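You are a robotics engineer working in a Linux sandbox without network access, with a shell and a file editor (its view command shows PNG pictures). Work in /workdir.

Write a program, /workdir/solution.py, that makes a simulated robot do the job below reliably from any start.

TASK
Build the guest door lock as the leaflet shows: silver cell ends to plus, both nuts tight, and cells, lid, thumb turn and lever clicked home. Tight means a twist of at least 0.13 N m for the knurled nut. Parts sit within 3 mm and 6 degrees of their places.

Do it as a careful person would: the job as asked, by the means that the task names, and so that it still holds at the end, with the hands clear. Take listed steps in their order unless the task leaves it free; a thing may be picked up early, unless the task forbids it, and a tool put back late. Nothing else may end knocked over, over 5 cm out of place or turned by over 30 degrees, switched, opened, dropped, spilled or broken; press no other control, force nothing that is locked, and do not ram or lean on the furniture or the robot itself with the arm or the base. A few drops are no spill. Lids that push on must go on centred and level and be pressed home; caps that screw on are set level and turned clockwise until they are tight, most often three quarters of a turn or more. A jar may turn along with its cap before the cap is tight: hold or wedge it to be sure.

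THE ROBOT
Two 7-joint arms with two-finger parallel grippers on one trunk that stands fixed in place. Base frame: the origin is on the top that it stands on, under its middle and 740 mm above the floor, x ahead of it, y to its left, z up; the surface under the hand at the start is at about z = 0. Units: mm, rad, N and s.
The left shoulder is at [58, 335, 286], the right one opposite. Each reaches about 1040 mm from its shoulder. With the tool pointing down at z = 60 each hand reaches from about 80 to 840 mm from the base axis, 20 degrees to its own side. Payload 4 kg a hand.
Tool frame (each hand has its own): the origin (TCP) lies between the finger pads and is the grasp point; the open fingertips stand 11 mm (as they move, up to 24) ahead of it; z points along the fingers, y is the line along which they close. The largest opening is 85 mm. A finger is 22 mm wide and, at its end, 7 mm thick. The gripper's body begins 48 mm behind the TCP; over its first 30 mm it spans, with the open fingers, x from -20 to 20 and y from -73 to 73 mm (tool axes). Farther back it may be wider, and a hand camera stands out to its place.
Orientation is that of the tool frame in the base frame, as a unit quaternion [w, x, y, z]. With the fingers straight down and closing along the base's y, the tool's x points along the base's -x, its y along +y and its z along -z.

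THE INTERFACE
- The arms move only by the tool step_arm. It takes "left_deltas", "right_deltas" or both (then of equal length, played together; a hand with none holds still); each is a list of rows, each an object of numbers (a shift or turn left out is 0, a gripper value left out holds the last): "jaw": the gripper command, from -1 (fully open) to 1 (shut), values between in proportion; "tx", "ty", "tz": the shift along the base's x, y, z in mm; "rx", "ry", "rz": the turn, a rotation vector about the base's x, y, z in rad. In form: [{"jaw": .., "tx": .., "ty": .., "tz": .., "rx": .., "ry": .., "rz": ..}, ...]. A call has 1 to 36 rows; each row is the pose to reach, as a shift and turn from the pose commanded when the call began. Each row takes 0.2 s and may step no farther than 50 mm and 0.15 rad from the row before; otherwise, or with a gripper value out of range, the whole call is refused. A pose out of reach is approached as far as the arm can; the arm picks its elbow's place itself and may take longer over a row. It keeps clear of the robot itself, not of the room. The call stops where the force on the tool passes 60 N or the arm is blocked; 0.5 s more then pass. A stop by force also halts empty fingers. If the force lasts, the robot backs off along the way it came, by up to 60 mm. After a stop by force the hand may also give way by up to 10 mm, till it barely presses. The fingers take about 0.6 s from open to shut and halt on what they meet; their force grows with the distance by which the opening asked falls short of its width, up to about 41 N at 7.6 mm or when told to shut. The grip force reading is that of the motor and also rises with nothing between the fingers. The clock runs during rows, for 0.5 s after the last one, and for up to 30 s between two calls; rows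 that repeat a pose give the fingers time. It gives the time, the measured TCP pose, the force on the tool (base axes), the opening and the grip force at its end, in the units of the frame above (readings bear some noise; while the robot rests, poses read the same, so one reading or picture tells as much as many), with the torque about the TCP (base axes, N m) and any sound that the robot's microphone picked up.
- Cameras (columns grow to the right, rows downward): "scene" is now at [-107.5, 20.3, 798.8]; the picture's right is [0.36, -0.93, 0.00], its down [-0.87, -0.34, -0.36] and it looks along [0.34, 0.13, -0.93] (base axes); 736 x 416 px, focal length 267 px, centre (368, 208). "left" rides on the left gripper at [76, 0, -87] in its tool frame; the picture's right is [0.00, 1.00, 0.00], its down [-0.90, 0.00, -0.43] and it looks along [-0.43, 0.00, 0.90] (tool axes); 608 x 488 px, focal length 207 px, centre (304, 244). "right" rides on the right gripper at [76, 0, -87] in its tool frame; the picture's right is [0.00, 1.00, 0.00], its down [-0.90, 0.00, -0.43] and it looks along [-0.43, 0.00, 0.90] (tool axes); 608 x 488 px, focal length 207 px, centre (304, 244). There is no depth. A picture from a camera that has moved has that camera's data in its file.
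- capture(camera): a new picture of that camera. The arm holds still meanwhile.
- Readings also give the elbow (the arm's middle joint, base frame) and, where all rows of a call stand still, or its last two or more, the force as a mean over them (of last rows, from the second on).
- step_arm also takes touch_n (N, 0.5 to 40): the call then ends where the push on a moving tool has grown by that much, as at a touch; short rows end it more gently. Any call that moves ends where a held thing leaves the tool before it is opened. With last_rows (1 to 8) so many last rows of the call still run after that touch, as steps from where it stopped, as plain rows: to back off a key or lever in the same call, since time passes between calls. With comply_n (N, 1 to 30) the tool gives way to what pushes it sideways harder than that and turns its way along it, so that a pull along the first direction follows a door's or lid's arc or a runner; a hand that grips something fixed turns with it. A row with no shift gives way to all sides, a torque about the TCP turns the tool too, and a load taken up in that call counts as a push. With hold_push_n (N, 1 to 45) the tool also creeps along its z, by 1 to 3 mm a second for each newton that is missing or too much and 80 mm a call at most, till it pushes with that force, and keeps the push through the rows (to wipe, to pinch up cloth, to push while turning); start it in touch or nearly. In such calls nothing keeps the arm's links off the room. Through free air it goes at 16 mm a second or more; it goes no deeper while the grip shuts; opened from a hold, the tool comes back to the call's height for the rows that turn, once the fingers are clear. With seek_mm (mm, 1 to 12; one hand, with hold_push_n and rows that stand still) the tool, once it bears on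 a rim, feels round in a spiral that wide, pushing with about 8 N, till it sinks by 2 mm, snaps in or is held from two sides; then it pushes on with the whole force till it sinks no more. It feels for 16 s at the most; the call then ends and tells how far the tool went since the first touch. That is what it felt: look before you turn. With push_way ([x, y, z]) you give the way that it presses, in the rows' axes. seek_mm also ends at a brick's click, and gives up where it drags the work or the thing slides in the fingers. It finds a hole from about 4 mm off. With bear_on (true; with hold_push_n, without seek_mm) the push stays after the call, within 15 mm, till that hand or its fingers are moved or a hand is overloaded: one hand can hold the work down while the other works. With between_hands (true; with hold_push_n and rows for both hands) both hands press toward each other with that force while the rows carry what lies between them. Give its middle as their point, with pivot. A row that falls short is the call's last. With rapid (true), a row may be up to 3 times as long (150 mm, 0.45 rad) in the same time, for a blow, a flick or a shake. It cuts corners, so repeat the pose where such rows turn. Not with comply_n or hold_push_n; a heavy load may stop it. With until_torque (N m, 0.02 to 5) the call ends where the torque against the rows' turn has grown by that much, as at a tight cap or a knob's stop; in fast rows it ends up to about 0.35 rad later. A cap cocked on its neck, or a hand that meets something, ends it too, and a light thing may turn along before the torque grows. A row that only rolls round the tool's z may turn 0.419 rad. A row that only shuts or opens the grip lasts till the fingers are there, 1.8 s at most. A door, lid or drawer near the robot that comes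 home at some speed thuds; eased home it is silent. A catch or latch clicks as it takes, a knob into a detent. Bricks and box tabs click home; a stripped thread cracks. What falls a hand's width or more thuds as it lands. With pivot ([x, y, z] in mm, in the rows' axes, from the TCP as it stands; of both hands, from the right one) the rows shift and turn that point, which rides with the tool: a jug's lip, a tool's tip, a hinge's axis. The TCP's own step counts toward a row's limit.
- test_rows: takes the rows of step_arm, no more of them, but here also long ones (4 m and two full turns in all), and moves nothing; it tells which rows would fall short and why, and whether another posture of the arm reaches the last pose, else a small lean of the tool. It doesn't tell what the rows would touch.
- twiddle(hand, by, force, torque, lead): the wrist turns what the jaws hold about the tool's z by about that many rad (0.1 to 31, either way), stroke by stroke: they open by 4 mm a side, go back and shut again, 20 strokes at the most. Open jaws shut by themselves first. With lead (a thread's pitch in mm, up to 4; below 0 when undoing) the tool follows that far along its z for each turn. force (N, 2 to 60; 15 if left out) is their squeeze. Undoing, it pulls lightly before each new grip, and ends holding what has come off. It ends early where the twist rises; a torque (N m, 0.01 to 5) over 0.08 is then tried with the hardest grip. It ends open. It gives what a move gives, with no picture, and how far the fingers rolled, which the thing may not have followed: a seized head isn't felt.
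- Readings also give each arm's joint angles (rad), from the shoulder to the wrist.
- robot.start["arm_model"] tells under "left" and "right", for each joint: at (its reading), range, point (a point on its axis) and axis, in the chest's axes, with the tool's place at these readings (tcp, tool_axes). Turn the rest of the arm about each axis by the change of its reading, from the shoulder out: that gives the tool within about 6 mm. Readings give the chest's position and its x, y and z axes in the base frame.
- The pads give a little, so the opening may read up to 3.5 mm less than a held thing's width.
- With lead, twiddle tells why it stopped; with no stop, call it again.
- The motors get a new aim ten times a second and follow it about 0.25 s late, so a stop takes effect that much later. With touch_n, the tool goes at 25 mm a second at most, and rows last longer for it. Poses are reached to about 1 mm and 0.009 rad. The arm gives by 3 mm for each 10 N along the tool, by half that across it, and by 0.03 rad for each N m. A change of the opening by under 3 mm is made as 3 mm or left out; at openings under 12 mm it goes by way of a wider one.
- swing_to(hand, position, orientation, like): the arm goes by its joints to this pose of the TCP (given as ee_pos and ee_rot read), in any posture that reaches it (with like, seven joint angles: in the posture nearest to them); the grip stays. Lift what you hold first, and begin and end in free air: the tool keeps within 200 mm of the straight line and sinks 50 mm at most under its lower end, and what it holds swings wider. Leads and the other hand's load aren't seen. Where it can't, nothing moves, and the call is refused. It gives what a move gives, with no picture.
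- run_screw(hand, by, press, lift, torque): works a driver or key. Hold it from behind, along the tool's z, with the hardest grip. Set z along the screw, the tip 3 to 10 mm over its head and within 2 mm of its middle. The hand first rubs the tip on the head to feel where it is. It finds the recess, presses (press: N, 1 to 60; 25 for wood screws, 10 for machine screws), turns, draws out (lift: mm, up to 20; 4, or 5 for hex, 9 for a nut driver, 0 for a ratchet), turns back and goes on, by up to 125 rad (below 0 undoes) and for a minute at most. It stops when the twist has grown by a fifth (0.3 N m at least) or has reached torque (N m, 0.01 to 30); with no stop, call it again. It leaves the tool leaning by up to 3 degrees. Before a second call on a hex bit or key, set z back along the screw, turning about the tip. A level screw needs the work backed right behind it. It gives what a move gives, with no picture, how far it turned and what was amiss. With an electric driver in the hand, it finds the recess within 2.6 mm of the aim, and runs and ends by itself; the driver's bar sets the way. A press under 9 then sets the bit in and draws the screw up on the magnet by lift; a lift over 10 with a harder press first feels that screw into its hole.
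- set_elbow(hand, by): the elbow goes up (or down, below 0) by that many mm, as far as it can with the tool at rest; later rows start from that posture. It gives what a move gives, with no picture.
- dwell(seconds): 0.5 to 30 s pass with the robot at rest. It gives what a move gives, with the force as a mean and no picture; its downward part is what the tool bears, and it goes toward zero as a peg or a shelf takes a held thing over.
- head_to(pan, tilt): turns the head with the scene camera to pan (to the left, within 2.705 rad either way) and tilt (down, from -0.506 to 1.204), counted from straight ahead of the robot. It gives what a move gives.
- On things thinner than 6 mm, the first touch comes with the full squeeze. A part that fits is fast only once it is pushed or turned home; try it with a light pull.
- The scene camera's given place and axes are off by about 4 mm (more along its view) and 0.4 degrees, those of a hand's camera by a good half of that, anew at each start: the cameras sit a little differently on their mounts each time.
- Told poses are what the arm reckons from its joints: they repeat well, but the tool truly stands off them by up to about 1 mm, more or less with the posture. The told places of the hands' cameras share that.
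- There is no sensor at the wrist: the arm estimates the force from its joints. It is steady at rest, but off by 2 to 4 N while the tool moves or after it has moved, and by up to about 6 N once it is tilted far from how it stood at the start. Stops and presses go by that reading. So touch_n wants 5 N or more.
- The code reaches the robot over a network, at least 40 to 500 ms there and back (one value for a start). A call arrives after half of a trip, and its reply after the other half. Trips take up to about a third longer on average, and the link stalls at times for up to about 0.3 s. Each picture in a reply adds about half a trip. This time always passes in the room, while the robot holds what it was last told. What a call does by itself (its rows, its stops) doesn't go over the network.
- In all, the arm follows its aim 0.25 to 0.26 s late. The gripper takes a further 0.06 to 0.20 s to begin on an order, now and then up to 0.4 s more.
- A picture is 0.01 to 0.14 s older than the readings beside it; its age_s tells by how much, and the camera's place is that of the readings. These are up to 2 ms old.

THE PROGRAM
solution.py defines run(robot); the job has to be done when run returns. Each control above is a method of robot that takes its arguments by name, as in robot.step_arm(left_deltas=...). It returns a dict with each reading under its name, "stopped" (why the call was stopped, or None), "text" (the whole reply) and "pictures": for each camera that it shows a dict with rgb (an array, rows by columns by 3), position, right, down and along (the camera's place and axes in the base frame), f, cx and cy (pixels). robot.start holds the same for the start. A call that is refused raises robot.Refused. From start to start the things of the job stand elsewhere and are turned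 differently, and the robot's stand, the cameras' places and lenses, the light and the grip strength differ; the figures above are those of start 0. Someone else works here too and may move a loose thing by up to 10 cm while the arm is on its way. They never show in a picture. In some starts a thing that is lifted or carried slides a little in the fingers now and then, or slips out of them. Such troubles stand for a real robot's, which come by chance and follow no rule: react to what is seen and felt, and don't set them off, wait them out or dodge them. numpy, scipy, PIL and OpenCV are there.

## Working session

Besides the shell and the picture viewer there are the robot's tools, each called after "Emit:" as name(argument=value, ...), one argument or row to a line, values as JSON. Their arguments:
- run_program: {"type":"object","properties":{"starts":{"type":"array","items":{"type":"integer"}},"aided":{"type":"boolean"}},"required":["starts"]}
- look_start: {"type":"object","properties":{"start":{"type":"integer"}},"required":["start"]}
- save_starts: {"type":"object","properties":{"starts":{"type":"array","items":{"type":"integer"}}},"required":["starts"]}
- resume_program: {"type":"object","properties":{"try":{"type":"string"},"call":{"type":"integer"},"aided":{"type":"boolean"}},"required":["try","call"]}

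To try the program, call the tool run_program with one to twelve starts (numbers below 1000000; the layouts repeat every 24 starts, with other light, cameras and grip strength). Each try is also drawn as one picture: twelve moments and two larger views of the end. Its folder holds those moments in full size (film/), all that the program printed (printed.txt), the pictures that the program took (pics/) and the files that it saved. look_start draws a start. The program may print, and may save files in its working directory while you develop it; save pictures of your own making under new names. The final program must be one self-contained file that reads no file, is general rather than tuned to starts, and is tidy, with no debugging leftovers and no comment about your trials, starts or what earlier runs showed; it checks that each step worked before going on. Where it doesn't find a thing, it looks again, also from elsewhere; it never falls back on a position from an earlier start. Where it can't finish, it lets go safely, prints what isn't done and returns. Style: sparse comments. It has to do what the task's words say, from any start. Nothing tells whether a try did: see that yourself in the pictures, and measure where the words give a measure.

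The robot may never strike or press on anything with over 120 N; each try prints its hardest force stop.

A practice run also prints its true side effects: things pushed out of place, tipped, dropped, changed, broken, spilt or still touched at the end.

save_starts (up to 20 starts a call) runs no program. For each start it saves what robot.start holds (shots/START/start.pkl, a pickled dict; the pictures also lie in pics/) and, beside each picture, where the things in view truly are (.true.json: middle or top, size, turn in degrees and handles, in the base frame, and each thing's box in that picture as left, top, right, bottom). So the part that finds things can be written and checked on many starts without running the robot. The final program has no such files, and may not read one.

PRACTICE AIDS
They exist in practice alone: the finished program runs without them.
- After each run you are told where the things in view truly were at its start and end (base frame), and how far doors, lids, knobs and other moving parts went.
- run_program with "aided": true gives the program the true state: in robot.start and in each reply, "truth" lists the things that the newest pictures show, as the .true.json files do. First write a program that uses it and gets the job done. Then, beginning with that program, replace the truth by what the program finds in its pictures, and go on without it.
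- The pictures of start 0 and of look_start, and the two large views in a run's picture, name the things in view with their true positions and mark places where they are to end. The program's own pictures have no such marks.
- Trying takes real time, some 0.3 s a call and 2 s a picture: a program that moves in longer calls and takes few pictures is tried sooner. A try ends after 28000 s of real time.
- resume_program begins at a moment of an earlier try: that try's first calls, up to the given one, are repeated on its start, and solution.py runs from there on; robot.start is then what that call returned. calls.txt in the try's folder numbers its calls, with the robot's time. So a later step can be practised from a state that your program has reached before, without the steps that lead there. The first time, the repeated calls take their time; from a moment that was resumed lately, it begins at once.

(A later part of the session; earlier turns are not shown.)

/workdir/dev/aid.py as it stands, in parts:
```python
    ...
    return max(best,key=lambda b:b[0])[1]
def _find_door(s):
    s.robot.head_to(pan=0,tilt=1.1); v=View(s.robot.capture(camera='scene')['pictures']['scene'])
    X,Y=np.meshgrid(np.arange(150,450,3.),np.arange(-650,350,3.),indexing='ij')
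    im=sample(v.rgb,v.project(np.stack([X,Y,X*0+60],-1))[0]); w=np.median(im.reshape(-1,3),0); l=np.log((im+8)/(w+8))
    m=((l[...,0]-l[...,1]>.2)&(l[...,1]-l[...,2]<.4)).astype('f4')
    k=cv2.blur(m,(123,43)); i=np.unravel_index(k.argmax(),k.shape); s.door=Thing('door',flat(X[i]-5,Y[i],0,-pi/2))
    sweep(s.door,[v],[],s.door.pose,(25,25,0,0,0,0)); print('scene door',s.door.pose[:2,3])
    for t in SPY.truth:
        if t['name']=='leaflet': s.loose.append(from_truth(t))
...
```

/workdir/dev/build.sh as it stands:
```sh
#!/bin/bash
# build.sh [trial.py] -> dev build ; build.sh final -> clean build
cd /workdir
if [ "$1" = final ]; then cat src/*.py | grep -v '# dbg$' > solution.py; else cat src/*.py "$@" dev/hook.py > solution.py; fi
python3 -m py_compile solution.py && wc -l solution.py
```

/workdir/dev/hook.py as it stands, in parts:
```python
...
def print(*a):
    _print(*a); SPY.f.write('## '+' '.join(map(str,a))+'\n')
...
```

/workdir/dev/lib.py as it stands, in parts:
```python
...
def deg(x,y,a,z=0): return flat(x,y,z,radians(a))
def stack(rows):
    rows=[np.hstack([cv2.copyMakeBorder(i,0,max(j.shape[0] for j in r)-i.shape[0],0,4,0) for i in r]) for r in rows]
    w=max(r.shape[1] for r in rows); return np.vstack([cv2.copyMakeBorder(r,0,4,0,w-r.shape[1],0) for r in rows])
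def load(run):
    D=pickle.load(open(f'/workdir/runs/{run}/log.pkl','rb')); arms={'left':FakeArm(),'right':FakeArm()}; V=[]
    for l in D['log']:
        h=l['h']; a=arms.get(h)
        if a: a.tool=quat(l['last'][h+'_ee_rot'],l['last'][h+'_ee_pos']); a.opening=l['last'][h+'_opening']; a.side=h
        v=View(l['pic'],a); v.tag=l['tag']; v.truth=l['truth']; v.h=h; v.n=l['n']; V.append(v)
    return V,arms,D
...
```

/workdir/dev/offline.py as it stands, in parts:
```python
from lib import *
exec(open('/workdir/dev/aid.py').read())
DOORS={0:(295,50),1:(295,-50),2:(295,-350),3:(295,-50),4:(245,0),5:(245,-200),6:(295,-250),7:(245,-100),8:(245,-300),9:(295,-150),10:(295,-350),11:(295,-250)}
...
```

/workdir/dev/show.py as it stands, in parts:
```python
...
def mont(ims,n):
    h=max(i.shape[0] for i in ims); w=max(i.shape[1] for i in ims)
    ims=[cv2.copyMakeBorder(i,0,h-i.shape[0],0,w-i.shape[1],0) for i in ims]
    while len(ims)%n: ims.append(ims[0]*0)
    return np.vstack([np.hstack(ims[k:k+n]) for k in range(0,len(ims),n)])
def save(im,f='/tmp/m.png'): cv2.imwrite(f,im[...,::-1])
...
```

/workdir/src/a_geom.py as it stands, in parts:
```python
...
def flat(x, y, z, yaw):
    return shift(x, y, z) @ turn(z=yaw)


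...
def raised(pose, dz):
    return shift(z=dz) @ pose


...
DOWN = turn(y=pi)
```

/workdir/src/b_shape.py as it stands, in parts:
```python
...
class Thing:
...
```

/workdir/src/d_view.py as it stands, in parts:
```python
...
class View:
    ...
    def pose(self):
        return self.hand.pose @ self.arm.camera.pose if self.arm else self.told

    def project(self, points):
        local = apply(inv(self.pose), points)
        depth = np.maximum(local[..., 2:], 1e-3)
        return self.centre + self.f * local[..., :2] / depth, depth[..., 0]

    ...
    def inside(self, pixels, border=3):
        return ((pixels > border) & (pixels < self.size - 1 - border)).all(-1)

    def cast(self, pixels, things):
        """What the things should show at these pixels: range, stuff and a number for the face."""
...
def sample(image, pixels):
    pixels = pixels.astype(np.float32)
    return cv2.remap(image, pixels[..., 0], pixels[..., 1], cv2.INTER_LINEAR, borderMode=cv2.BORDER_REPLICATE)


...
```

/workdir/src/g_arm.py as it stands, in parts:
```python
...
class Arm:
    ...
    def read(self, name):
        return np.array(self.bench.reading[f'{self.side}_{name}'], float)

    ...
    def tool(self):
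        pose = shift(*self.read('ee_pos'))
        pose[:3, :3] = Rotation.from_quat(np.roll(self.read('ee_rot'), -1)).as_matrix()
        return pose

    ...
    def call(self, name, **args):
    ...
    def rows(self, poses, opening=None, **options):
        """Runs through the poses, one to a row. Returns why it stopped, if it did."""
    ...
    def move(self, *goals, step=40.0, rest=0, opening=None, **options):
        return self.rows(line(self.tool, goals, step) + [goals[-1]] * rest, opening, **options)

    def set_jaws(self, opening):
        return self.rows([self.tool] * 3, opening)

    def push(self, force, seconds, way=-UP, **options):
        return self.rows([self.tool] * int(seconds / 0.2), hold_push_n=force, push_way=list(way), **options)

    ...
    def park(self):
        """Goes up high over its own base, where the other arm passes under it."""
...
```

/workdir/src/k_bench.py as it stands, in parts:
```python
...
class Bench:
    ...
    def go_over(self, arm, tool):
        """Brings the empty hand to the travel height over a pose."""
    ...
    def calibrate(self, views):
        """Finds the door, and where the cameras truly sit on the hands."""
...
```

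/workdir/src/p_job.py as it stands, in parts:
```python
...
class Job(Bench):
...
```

```bash
cd /workdir; grep  'heard\|twidd\|stopped\|==\|plan' runs/013_start9/trace.txt | grep -v 'as much as was asked' | sed 's/np.float64//g' | cut -c1-420; grep -A22 'take lid' runs/013_start9/trace.txt | sed 's/np.float64//g' | cut -c1-250; cd dev; ./p <<'EOF'
V,arms,D=load('013_start9')
ii=[i for i,v in enumerate(V) if v.tag and ('lid' in v.tag or 'lever' in v.tag)]; print(ii)
save(mont([u8(V[i])[60:400,130:480] for i in ii[:8]],4))
EOF
```

```text
2 t761.8 twidd r {'by': 30, 'force': 20, 'torque': 0.2, 'lead': 0.8} p[294.3, -9.8, 115.1] F[0.4, 1.1, 1.3] w25.6 g0.1 ey-39.1 stops so far: 1, the hardest at 77 N | fingers rolled: 15.708 | strokes: 6
3 t820.2 twidd r {'by': 30, 'force': 20, 'torque': 0.2, 'lead': 0.8} p[294.5, -10.0, 113.2] F[1.1, 1.5, 0.7] w25.6 g0.1 ey-148.2 stops so far: 1, the hardest at 77 N | fingers rolled: 7.871 | strokes: 6 | stopped: the twist at the wrist rose to the torque asked for
== state 11 at call 5
## plan nut detour right 10.8 lean 0.52 0.52 31.6 [  42.91 -429.79   28.96] [161.53  64.48  28.96]
## plan nut direct right 1.1 lean 0.00 0.00 31.6 [157.5   57.5   27.05] [ 294.76 -166.01  113.76]
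34 t967.9 twidd r {'by': 30, 'force': 20, 'torque': 0.2, 'lead': 0.8} p[294.7, -165.4, 117.3] F[1.0, 0.3, 1.3] w26.8 g0.1 ey-2.1 stops so far: 1, the hardest at 77 N | fingers rolled: 16.232 | strokes: 6
##   twiddle [-0.84  0.48  2.03] None ['stops so far: 1, the hardest at 77 N', 'fingers rolled: 16.232', 'strokes: 6']
35 t1039.6 twidd r {'by': 30, 'force': 20, 'torque': 0.2, 'lead': 0.8} p[294.8, -165.6, 116.0] F[0.2, 0.5, 1.2] w25.6 g0.0 ey3.2 stops so far: 1, the hardest at 77 N | fingers rolled: 15.708 | strokes: 6
##   twiddle [-0.74  0.28  0.73] None ['stops so far: 1, the hardest at 77 N', 'fingers rolled: 15.708', 'strokes: 6']
36 t1078.8 twidd r {'by': 30, 'force': 20, 'torque': 0.2, 'lead': 0.8} p[294.6, -165.5, 114.9] F[0.3, 1.6, 1.3] w25.6 g0.1 ey-98.9 stops so far: 1, the hardest at 77 N | fingers rolled: 5.847 | strokes: 4 | stopped: the twist at the wrist rose to the torque asked for
##   twiddle [-0.94  0.38 -0.37] the twist at the wrist rose to the torque asked for ['fingers rolled: 5.847', 'strokes: 4', 'stopped: the twist at the wrist rose to the torque asked for']
== state 12 at call 40
## plan lid direct left 2.5 lean 0.26 0.26 70 [ 110.95 -170.19   25.49] [ 294.74 -239.3    86.2 ]
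== state 13 at call 58
## plan thumb turn direct right 2.0 lean 0.00 0.00 26.2 [ 479.   -654.     32.64] [294.79 -93.01 119.35]
74 t1165.9 step_ r {'hold_push_n': 30, 'push_way': [(-0.0), (-0.0), (-1.0)]} p[295.0, -92.1, 120.0] F[-5.0, -0.6, 30.4] w12.0 g40.5 ey-253.0 heard: snap | stops so far: 1, the hardest at 77 N
== state 14 at call 78
## plan lever handover left 6.4 lean 0.04 0.26 26.5 [ 433.29 -116.75   30.51] [290.9  -49.01 134.28]
106 t1257.5 step_ r {'hold_push_n': 30, 'push_way': [(-0.0), (-0.0), (-1.0)]} p[291.8, -48.0, 133.4] F[-3.2, -2.5, 28.0] w26.0 g39.8 ey-215.0 heard: snap | stops so far: 1, the hardest at 77 N
== state 15 at call 110
## take lid left support 0.91 [ 0.33  0.16  0.16  0.   -0.   -0.01]
46 t1097.9 step_ l  p[111.1, -170.6, 47.3] F[-1.5, 0.8, -2.4] w70.8 g0.0 ey71.9 stops so far: 1, the hardest at 77 N
47 t1099.8 step_ l {'touch_n': 9} p[111.1, -170.3, 25.8] F[-1.9, 0.0, -1.4] w70.8 g0.1 ey57.1 stops so far: 1, the hardest at 77 N
##   at [-0.17  0.02 -0.19 -0.   -0.    0.  ] None
48 t1102.0 step_ l  p[111.4, -170.6, 26.2] F[-2.3, 0.1, -2.0] w56.0 g40.9 ey57.0 stops so far: 1, the hardest at 77 N
##   width 56.0 56
49 t1106.3 step_ l  p[294.3, -239.8, 122.3] F[-2.4, 1.2, -3.7] w56.0 g40.7 ey86.0 stops so far: 1, the hardest at 77 N
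50 capture left #6
##   hand off [0.11 0.02 0.26 0.87 0.   1.68]
##   in hand [ 0.48  0.07  0.26 -0.    0.38 -0.28] support 0.81
51 t1108.2 step_ l  p[295.3, -239.0, 112.9] F[-2.9, 0.7, -0.1] w56.0 g40.5 ey82.9 stops so far: 1, the hardest at 77 N
##   over [ 0.52 -0.22 25.77]
52 t1109.7 step_ l {'touch_n': 6} p[295.2, -238.8, 112.4] F[-1.6, 1.4, -1.1] w56.0 g40.3 ey81.0 stops so far: 1, the hardest at 77 N | stopped in row 3 (left hand): the force on the tool changed by as much as was asked; the commanded pose now lies on
##   touch [ 0.42 -0.02 25.27] [-1.6  1.4 -1.1]
53 t1111.4 step_ l {'hold_push_n': 10, 'push_way': [(-0.0), (-0.0), (-1.0)]} p[295.4, -239.6, 109.7] F[-1.8, 1.2, 7.0] w56.0 g40.7 ey79.9 stops so far: 1, the hardest at 77 N
##   push [ 0.62 -0.82 22.57] [-1.8  1.2  7. ]
54 t1114.2 step_ l {'hold_push_n': 30, 'push_way': [(-0.0), (-0.0), (-1.0)]} p[295.2, -243.2, 92.5] F[-6.5, 8.4, 29.0] w56.0 g40.5 ey77.9 stops so far: 1, the hardest at 77 N
##   click [ 0.42 -4.42  5.37] [-6.5  8.4 29. ]
55 t1116.7 step_ l  p[294.8, -243.6, 93.0] F[-2.2, 1.0, -3.1] w60.8 g0.0 ey77.9 stops so far: 1, the hardest at 77 N
56 t1118.0 step_ l  p[295.4, -237.9, 87.8] F[-1.5, 0.8, -2.4] w60.8 g0.1 ey75.1 stops so far: 1, the hardest at 77 N
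57 t1119.4 step_ l  p[294.5, -239.0, 109.6] F[-1.5, 0.4, -2.0] w60.8 g0.1 ey82.1 stops so far: 1, the hardest at 77 N
58 capture left #7
##   hand off [-0.03  0.05  0.58  1.01 -1.09 -1.24]
[5, 6, 7, 11, 12, 13, 14, 15]
```

View /tmp/m.png

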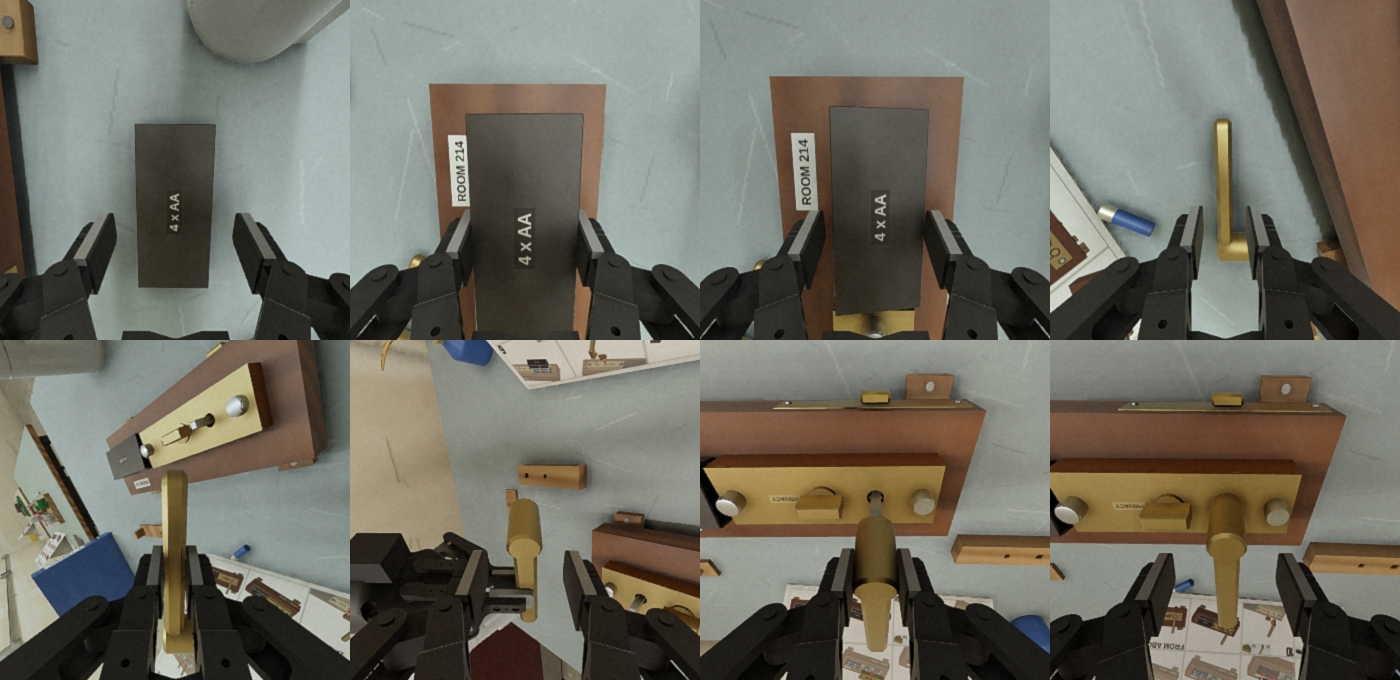

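```bash
cd /workdir; head -3 runs/013_start9/trace.txt | cut -c1-400; grep -n -A3 '^5[4-7] ' runs/013_start9/trace.txt | cut -c1-330 | head -8; ls runs/013_start9/film; sed -n 330,345p runs/013_start9/calls.txt; cd dev; ./p <<'EOF'
V,arms,D=load('013_start9')
for i,v in enumerate(V):
    print(i,v.tag,[(t['centre'],t['tilt']) for t in v.truth if t['name']=='lock cell'])
EOF
```

```text
1 t691.0 step_ r  p[294.8, -10.5, 117.2] F[0.8, 1.4, 1.9] w25.6 g0.1 ey-18.1 stops so far: 1, the hardest at 77 N
2 t761.8 twidd r {'by': 30, 'force': 20, 'torque': 0.2, 'lead': 0.8} p[294.3, -9.8, 115.1] F[0.4, 1.1, 1.3] w25.6 g0.1 ey-39.1 stops so far: 1, the hardest at 77 N | fingers rolled: 15.708 | strokes: 6
## None [294.3  -9.8 115.1]
87:54 t1114.2 step_ l {'hold_push_n': 30, 'push_way': [np.float64(-0.0), np.float64(-0.0), np.float64(-1.0)]} p[295.2, -243.2, 92.5] F[-6.5, 8.4, 29.0] w56.0 g40.5 ey77.9 stops so far: 1, the hardest at 77 N
88-##   click [ 0.42 -4.42  5.37] [-6.5  8.4 29. ]
89:55 t1116.7 step_ l  p[294.8, -243.6, 93.0] F[-2.2, 1.0, -3.1] w60.8 g0.0 ey77.9 stops so far: 1, the hardest at 77 N
90:56 t1118.0 step_ l  p[295.4, -237.9, 87.8] F[-1.5, 0.8, -2.4] w60.8 g0.1 ey75.1 stops so far: 1, the hardest at 77 N
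91:57 t1119.4 step_ l  p[294.5, -239.0, 109.6] F[-1.5, 0.4, -2.0] w60.8 g0.1 ey82.1 stops so far: 1, the hardest at 77 N
92-58 capture left #7
93-##   hand off [-0.03  0.05  0.58  1.01 -1.09 -1.24]
94-##   seated [-0.52 -2.25  3.99  1.02  0.04  0.04] support 0.46
00_340s.png
01_378s.png
02_424s.png
03_477s.png
04_531s.png
05_590s.png
06_622s.png
07_762s.png
08_866s.png
09_1040s.png
10_1152s.png
11_1263s.png
330 1099.8 s step_arm
331 1102.0 s step_arm
332 1106.3 s step_arm
333 1106.6 s capture
334 1108.2 s step_arm
335 1109.7 s step_arm
336 1111.4 s step_arm
337 1114.2 s step_arm
338 1116.7 s step_arm
339 1118.0 s step_arm
340 1119.4 s step_arm
341 1119.6 s capture
342 1121.7 s step_arm
343 1124.8 s swing_to
344 1134.2 s swing_to
345 1136.2 s step_arm
0 None [([284.0, -216.0, 76.0], 1), ([532.0, -126.0, 7.0], 165), ([284.0, -271.0, 76.0], 1)]
1 11nut [([284.0, -216.0, 76.0], 1), ([532.0, -126.0, 7.0], 165), ([284.0, -271.0, 76.0], 1)]
2 11nut [([284.0, -216.0, 76.0], 1), ([532.0, -126.0, 7.0], 165), ([284.0, -271.0, 76.0], 1)]
3 11nut [([310.0, -259.0, 81.0], 14), ([284.0, -216.0, 76.0], 1), ([532.0, -126.0, 7.0], 165), ([284.0, -271.0, 76.0], 1)]
4 11nut [([310.0, -259.0, 81.0], 14), ([284.0, -216.0, 76.0], 1), ([532.0, -126.0, 7.0], 165), ([284.0, -271.0, 76.0], 1)]
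5 12lid [([310.0, -259.0, 81.0], 14), ([284.0, -216.0, 76.0], 1), ([284.0, -271.0, 76.0], 1)]
6 12lid [([310.0, -259.0, 81.0], 14), ([284.0, -216.0, 76.0], 1), ([532.0, -126.0, 7.0], 165), ([284.0, -271.0, 76.0], 1)]
7 12lid [([308.0, -262.0, 81.0], 14), ([284.0, -215.0, 76.0], 1), ([532.0, -126.0, 7.0], 165), ([284.0, -270.0, 76.0], 1)]
8 13thumb turn [([284.0, -215.0, 76.0], 1), ([532.0, -126.0, 7.0], 165)]
9 13thumb turn [([284.0, -215.0, 76.0], 1), ([532.0, -126.0, 7.0], 165)]
10 13thumb turn [([284.0, -215.0, 76.0], 1), ([532.0, -126.0, 7.0], 165)]
11 14lever [([284.0, -215.0, 76.0], 1), ([532.0, -126.0, 7.0], 165)]
12 14lever [([284.0, -215.0, 76.0], 1), ([532.0, -126.0, 7.0], 165)]
13 14lever [([284.0, -215.0, 76.0], 1), ([532.0, -126.0, 7.0], 165)]
14 14lever [([284.0, -215.0, 76.0], 1), ([532.0, -126.0, 7.0], 165)]
15 14lever [([284.0, -215.0, 76.0], 1), ([532.0, -126.0, 7.0], 165)]
```

```bash
cd /workdir; cat > dev/t2.py <<'EOF'

def run(robot):
    b=Job(robot); a=b.arms[1]; b.arms[0].park()
    t=flat(250,-300,0,pi/2)@DOWN
    b.go_over(a,raised(t,85)); a.move(raised(t,100),opening=0,rest=3)
    def show(n): print(n,a.tool[:3,3],a.read('contact_force'),b.reading['stopped'],[l for l in b.reading['text'].split('\n') if not l.startswith(('left_','right_','chest','head','time'))],[k for k in b.reading if not k.startswith(('left_','right_'))] if n=='push' else '')
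    for mode in range(4):
        a.move(raised(t,100),rest=1); a.move(raised(t,100),rest=1)
        a.move(raised(t,80),step=3,touch_n=6); show('touch')
        a.push(30,2); show('push')
        if mode==1: a.rows([a.tool]*3); show('still')
        if mode==2: a.set_jaws(20); show('jaws')
        if mode==3: a.call('dwell',seconds=.6); show('dwell')
        a.move(raised(a.tool,20),step=20,rest=2,opening=0); show('up 20')
EOF
dev/build.sh dev/aid.py dev/state.py dev/t2.py
```

```text
1363 solution.py
```

Emit:
run_program(
  starts=[9],
  aided=true,
)

```text
start 9: the program crashed; ended at 6 s after 1 calls; force stops 0; side effects: none; picture: runs/014_start9/film.png
truly, at the start (base frame, mm): spring cassette middle [291.0, 102.0, 7.0], turned -91.0 degrees; lock circuit board middle [363.0, 106.0, 7.0], turned -89.0 degrees; square spindle middle [445.0, 203.0, 41.0], turned -92.0 degrees; brass tailpiece middle [443.0, 153.0, 34.0], turned -92.0 degrees; cell holder middle [163.0, 208.0, 7.0], turned -131.0 degrees; lock cover middle [299.0, -449.0, 13.0], turned 8.0 degrees; lock cell middle [355.0, 174.0, 7.0], turned -64.0 degrees; lock cell middle [513.0, 364.0, 7.0], turned 111.0 degrees; lock cell middle [461.0, 309.0, 7.0], turned 72.0 degrees; lock cell middle [552.0, 317.0, 7.0], turned 86.0 degrees; battery lid middle [111.0, -173.0, 13.0], turned -89.0 degrees; thumb turn middle [479.0, -654.0, 11.0], turned 41.0 degrees; door lever middle [424.0, -103.0, 11.0], turned -115.0 degrees; spindle block middle [443.0, 153.0, 13.0], turned -92.0 degrees; cell rest middle [340.0, 285.0, 5.0], turned -90.0 degrees; leaflet middle [669.0, -24.0, 133.0], turned -98.0 degrees
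truly, at the end (base frame, mm): spring cassette middle [291.0, 102.0, 7.0], turned -91.0 degrees; lock circuit board middle [363.0, 106.0, 7.0], turned -89.0 degrees; square spindle middle [445.0, 203.0, 41.0], turned -92.0 degrees; brass tailpiece middle [443.0, 153.0, 34.0], turned -92.0 degrees; cell holder middle [163.0, 208.0, 7.0], turned -131.0 degrees; lock cover middle [299.0, -449.0, 13.0], turned 8.0 degrees; lock cell middle [355.0, 174.0, 7.0], turned -64.0 degrees; lock cell middle [513.0, 364.0, 7.0], turned 111.0 degrees; lock cell middle [461.0, 309.0, 7.0], turned 72.0 degrees; lock cell middle [552.0, 317.0, 7.0], turned 86.0 degrees; battery lid middle [111.0, -173.0, 13.0], turned -89.0 degrees; thumb turn middle [479.0, -654.0, 11.0], turned 41.0 degrees; door lever middle [424.0, -103.0, 11.0], turned -115.0 degrees; spindle block middle [443.0, 153.0, 13.0], turned -92.0 degrees; leaflet middle [669.0, -24.0, 133.0], turned -98.0 degrees; cell rest middle [340.0, 285.0, 5.0], turned -90.0 degrees
real 3 s, cpu 1 s
Traceback (most recent call last):
  File "solution.py", line 1360, in run
    try: globals().get('trial',_run)(SPY)
         ~~~~~~~~~~~~~~~~~~~~~~~~~~~^^^^^
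  File "solution.py", line 1317, in run
    b.go_over(a,raised(t,85)); a.move(raised(t,100),opening=0,rest=3)
    ~~~~~~~~~^^^^^^^^^^^^^^^^
  File "solution.py", line 946, in go_over
    raise Trouble('out of reach')
<run_path>.Trouble: out of reach
```

```bash
cd /workdir; sed -i 's/a=b.arms\[1\]; b.arms\[0\].park()/a=b.arms[0]/; s/t=flat(250,-300,0,pi\/2)@DOWN/t=shift(345,-230,5)@turn(x=-.26)@turn(z=-pi\/2)@DOWN/' dev/t2.py; dev/build.sh dev/aid.py dev/state.py dev/t2.py
```

```text
1363 solution.py
```

Emit:
run_program(
  starts=[9],
  aided=true,
)

```text
start 9: the program ran to its end; ended at 59 s after 26 calls; force stops 0; side effects: none; picture: runs/015_start9/film.png
truly, at the start (base frame, mm): spring cassette middle [291.0, 102.0, 7.0], turned -91.0 degrees; lock circuit board middle [363.0, 106.0, 7.0], turned -89.0 degrees; square spindle middle [445.0, 203.0, 41.0], turned -92.0 degrees; brass tailpiece middle [443.0, 153.0, 34.0], turned -92.0 degrees; cell holder middle [163.0, 208.0, 7.0], turned -131.0 degrees; lock cover middle [299.0, -449.0, 13.0], turned 8.0 degrees; lock cell middle [355.0, 174.0, 7.0], turned -64.0 degrees; lock cell middle [513.0, 364.0, 7.0], turned 111.0 degrees; lock cell middle [461.0, 309.0, 7.0], turned 72.0 degrees; lock cell middle [552.0, 317.0, 7.0], turned 86.0 degrees; battery lid middle [111.0, -173.0, 13.0], turned -89.0 degrees; thumb turn middle [479.0, -654.0, 11.0], turned 41.0 degrees; door lever middle [424.0, -103.0, 11.0], turned -115.0 degrees; spindle block middle [443.0, 153.0, 13.0], turned -92.0 degrees; cell rest middle [340.0, 285.0, 5.0], turned -90.0 degrees; leaflet middle [669.0, -24.0, 133.0], turned -98.0 degrees
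truly, at the end (base frame, mm): spring cassette middle [291.0, 102.0, 7.0], turned -91.0 degrees; lock circuit board middle [363.0, 106.0, 7.0], turned -89.0 degrees; square spindle middle [445.0, 203.0, 41.0], turned -92.0 degrees; brass tailpiece middle [443.0, 153.0, 34.0], turned -92.0 degrees; cell holder middle [163.0, 208.0, 7.0], turned -131.0 degrees; lock cover middle [299.0, -449.0, 13.0], turned 8.0 degrees; lock cell middle [355.0, 174.0, 7.0], turned -64.0 degrees; lock cell middle [513.0, 364.0, 7.0], turned 111.0 degrees; lock cell middle [461.0, 309.0, 7.0], turned 72.0 degrees; lock cell middle [552.0, 317.0, 7.0], turned 86.0 degrees; knurled nut middle [250.0, -534.0, 7.0], turned 75.0 degrees; battery lid middle [111.0, -173.0, 13.0], turned -89.0 degrees; thumb turn middle [479.0, -654.0, 11.0], turned 41.0 degrees; door lever middle [424.0, -103.0, 11.0], turned -115.0 degrees; lever rest middle [495.0, -400.0, 20.0], turned -180.0 degrees; leaflet middle [669.0, -24.0, 133.0], turned -98.0 degrees
touch [ 345.5 -229.7   87.2] [ 0.5 -0.9  2.4] None ["left joints allow a turn about the tool's z of: [6.283, -1.047]"] 
push [ 345.5 -229.7   87.1] [-4.6 10.6 29.3] None ["left joints allow a turn about the tool's z of: [6.283, -1.047]"] ['stopped', 'text', 'time', "left joints allow a turn about the tool's z of", 'chest position', 'chest axes', 'head pan, tilt', 'truth', 'pictures']
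up 20 [ 345.3 -229.5   87.2] [ 1.4 -0.8  2.1] None ["left joints allow a turn about the tool's z of: [6.283, -1.047]"] 
touch [ 345.3 -229.6   87.3] [-0.1  1.7  2.3] None ["left joints allow a turn about the tool's z of: [6.283, -1.047]"] 
push [ 345.3 -229.6   87.2] [-5.8 12.5 30.3] None ["left joints allow a turn about the tool's z of: [6.283, -1.047]"] ['stopped', 'text', 'time', "left joints allow a turn about the tool's z of", 'chest position', 'chest axes', 'head pan, tilt', 'truth', 'pictures']
still [ 345.3 -229.6   87.2] [-5.8 12.3 30.4] None ["left joints allow a turn about the tool's z of: [6.283, -1.047]"] 
up 20 [ 345.2 -229.6   87.3] [1.8 0.  1.2] None ["left joints allow a turn about the tool's z of: [6.283, -1.047]"] 
touch [ 345.1 -229.4   87.4] [0.  0.8 3.8] None ["left joints allow a turn about the tool's z of: [6.283, -1.047]"] 
push [ 345.  -229.4   87.3] [-6.1 12.  30.3] None ["left joints allow a turn about the tool's z of: [6.283, -1.047]"] ['stopped', 'text', 'time', "left joints allow a turn about the tool's z of", 'chest position', 'chest axes', 'head pan, tilt', 'truth', 'pictures']
jaws [ 345.  -229.2   87.7] [0.3 0.1 0.6] None ["left joints allow a turn about the tool's z of: [6.283, -1.047]"] 
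up 20 [ 345.  -229.2   87.4] [0.1 0.1 0.3] None ["left joints allow a turn about the tool's z of: [6.283, -1.047]"] 
touch [ 345.6 -230.    87.3] [0.2 0.9 3.9] None ["left joints allow a turn about the tool's z of: [6.283, -1.047]"] 
push [ 345.6 -230.    87.2] [-5.6 11.8 29.8] None ["left joints allow a turn about the tool's z of: [6.283, -1.047]"] ['stopped', 'text', 'time', "left joints allow a turn about the tool's z of", 'chest position', 'chest axes', 'head pan, tilt', 'truth', 'pictures']
dwell [ 345.6 -230.    87.2] [-5.6 11.9 29.9] None [] 
up 20 [ 345.7 -229.8   87.7] [0.6 0.1 0.7] None ["left joints allow a turn about the tool's z of: [6.283, -1.047]"] 
real 31 s, cpu 1 s
```

```bash
cd /workdir/dev; cat > det.py <<'EOF'
from lib import *
import io,contextlib,os
DOORS={0:(295,50),1:(295,-50),2:(295,-350),3:(295,-50),4:(245,0),5:(245,-200),6:(295,-250),7:(245,-100),8:(245,-300),9:(295,-150),10:(295,-350),11:(295,-250)}
exec(open('/workdir/dev/aid.py').read().split('def _find_door')[0])
def views_of(b,L):
    V=[]
    for l in L:
        a=[a for a in b.arms if a.side==l['h']]; b.reading=l['last']
        v=View(l['pic'],a[0] if a else None); v.truth=l['truth']; v.tag=l['tag']; V.append(v)
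    return V
def surveyed(run):
    D=pickle.load(open(f'/workdir/runs/{run}/log.pkl','rb')); b=Job(SimpleNamespace(start=D['start'])); s=int(run.split('start')[1])%24
    L=[l for l in D['log'] if not l['tag']]; V=views_of(b,L); b.scene=V[0]; V=V[1:]
    c=f'/workdir/runs/{run}/cal.pkl'
    if os.path.exists(c):
        d,cams,hands=pickle.load(open(c,'rb')); b.door=Thing('door',d)
        for a,p in zip(b.arms,cams): a.camera.pose=p
        for v,p in zip(V,hands): v.hand.pose=p
    else:
        b.door=Thing('door',deg(*DOORS[s],-90)); b.calibrate(V)
        pickle.dump((b.door.pose,[a.camera.pose for a in b.arms],[v.hand.pose for v in V]),open(c,'wb'))
    seen=[]
    for l in L[::-1]:
        for t in l['truth'] or []:
            if not any(u['name']==t['name'] and (t['name'] not in('lock cell','knurled nut') or norm(np.subtract(u['centre'],t['centre']))<10) for u in seen): seen.append(t)
    b.truth=seen
    return b,V
EOF
./p <<'EOF'
from det import *
from show import crop
ims=[];rows=[]
for run in('009_start0','011_start9','007_start4','007_start10'):
    b,V=surveyed(run); dy=b.door.pose[1,3]
    X,Y=np.meshgrid(np.arange(720,-80,-2.),np.arange(dy+680,dy-680,-2.),indexing='ij'); P=np.stack([X,Y,X*0+5],-1)
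    acc=np.zeros(X.shape+(3,)); best=np.zeros(X.shape)
    for v in V:
        uv,z=v.project(P); m=np.full(v.rgb.shape[:2],1,'f4'); g=np.stack(np.meshgrid(np.arange(0,608,4.),np.arange(0,488,4.)),-1)
        m=cv2.resize(cv2.erode((v.cast(g.reshape(-1,2),[v.hand,b.door,b.body])[2]<0).reshape(g.shape[:2]).astype('f4'),np.ones((3,3))),(608,488))
        d=P-v.pose[:3,3]; w=v.inside(uv)*sample(m,uv)*(-d[...,2]/norm(d,axis=2))**3/norm(d,axis=2)
        k=w>best; acc[k]=sample(v.rgb,uv)[k]; best[k]=w[k]
    ims.append(acc.astype('u1'))
save(mont(ims,2))
EOF
```

```text
Traceback (most recent call last):
  File "/workdir/dev/_snip2945.py", line 6, in <module>
    b,V=surveyed(run); dy=b.door.pose[1,3]
        ~~~~~~~~^^^^^
  File "/workdir/dev/det.py", line 13, in surveyed
    L=[l for l in D['log'] if not l['tag']]; V=views_of(b,L); b.scene=V[0]; V=V[1:]
                                                                      ~^^^
IndexError: list index out of range
```

View /tmp/m.png

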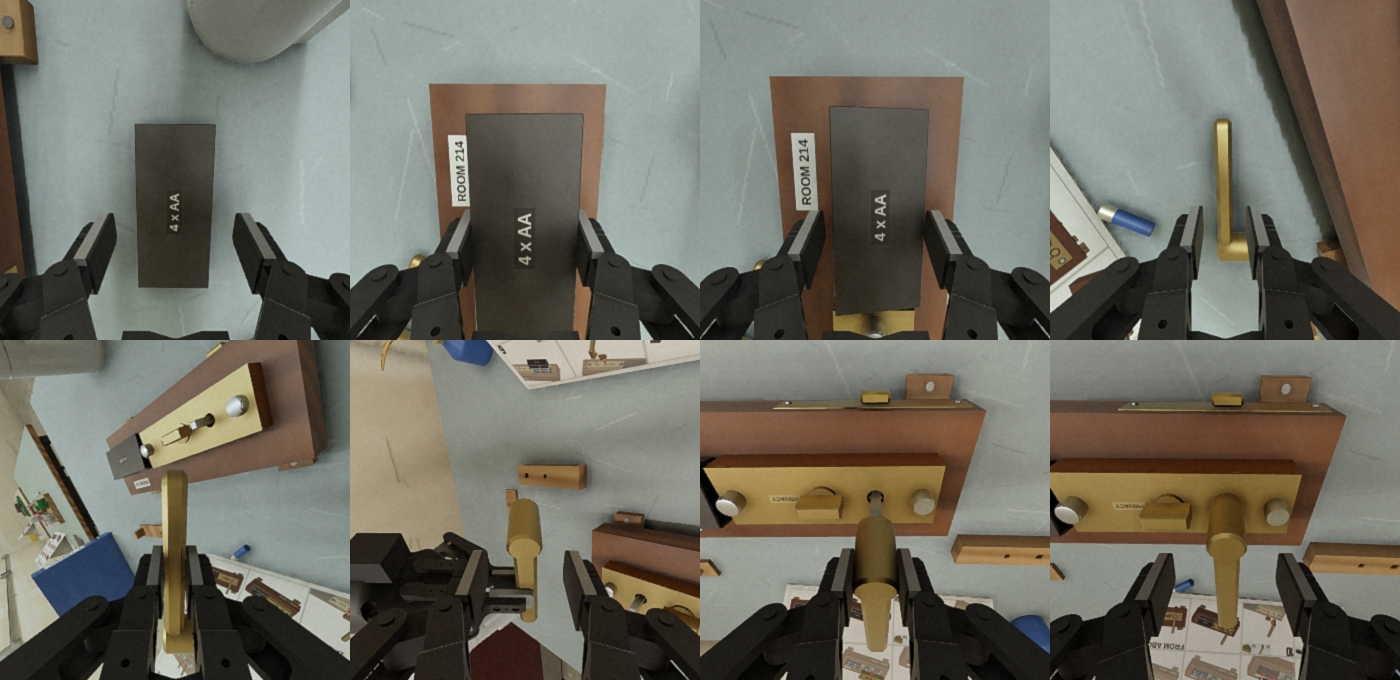

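```bash
cd /workdir; ls; ls src dev; wc -l src/*.py dev/*.py; cat dev/build.sh
```

```text
__pycache__
dev
old
pics
runs
shots
solution.py
src
start0
dev:
aid.py
ba.py
base.py
build.sh
det.py
hook.py
lay.py
leaf.py
lib.py
offline.py
p
show.py
state.py
t1.py
t2.py
t_survey.py
t_up.py

src:
a_geom.py
b_shape.py
c2_grip.py
c_models.py
d_view.py
g_arm.py
h_plan.py
k_bench.py
p_job.py
   72 src/a_geom.py
  137 src/b_shape.py
   24 src/c2_grip.py
  101 src/c_models.py
  191 src/d_view.py
  197 src/g_arm.py
  145 src/h_plan.py
  172 src/k_bench.py
  194 src/p_job.py
   36 dev/aid.py
   31 dev/ba.py
   33 dev/base.py
   27 dev/det.py
   37 dev/hook.py
   13 dev/lay.py
    5 dev/leaf.py
   93 dev/lib.py
   13 dev/offline.py
   34 dev/show.py
   43 dev/state.py
   11 dev/t1.py
   14 dev/t2.py
   44 dev/t_survey.py
    4 dev/t_up.py
 1671 total
#!/bin/bash
# build.sh [trial.py] -> dev build ; build.sh final -> clean build
cd /workdir
if [ "$1" = final ]; then cat src/*.py | grep -v '# dbg$' > solution.py; else cat src/*.py "$@" dev/hook.py > solution.py; fi
python3 -m py_compile solution.py && wc -l solution.py
```

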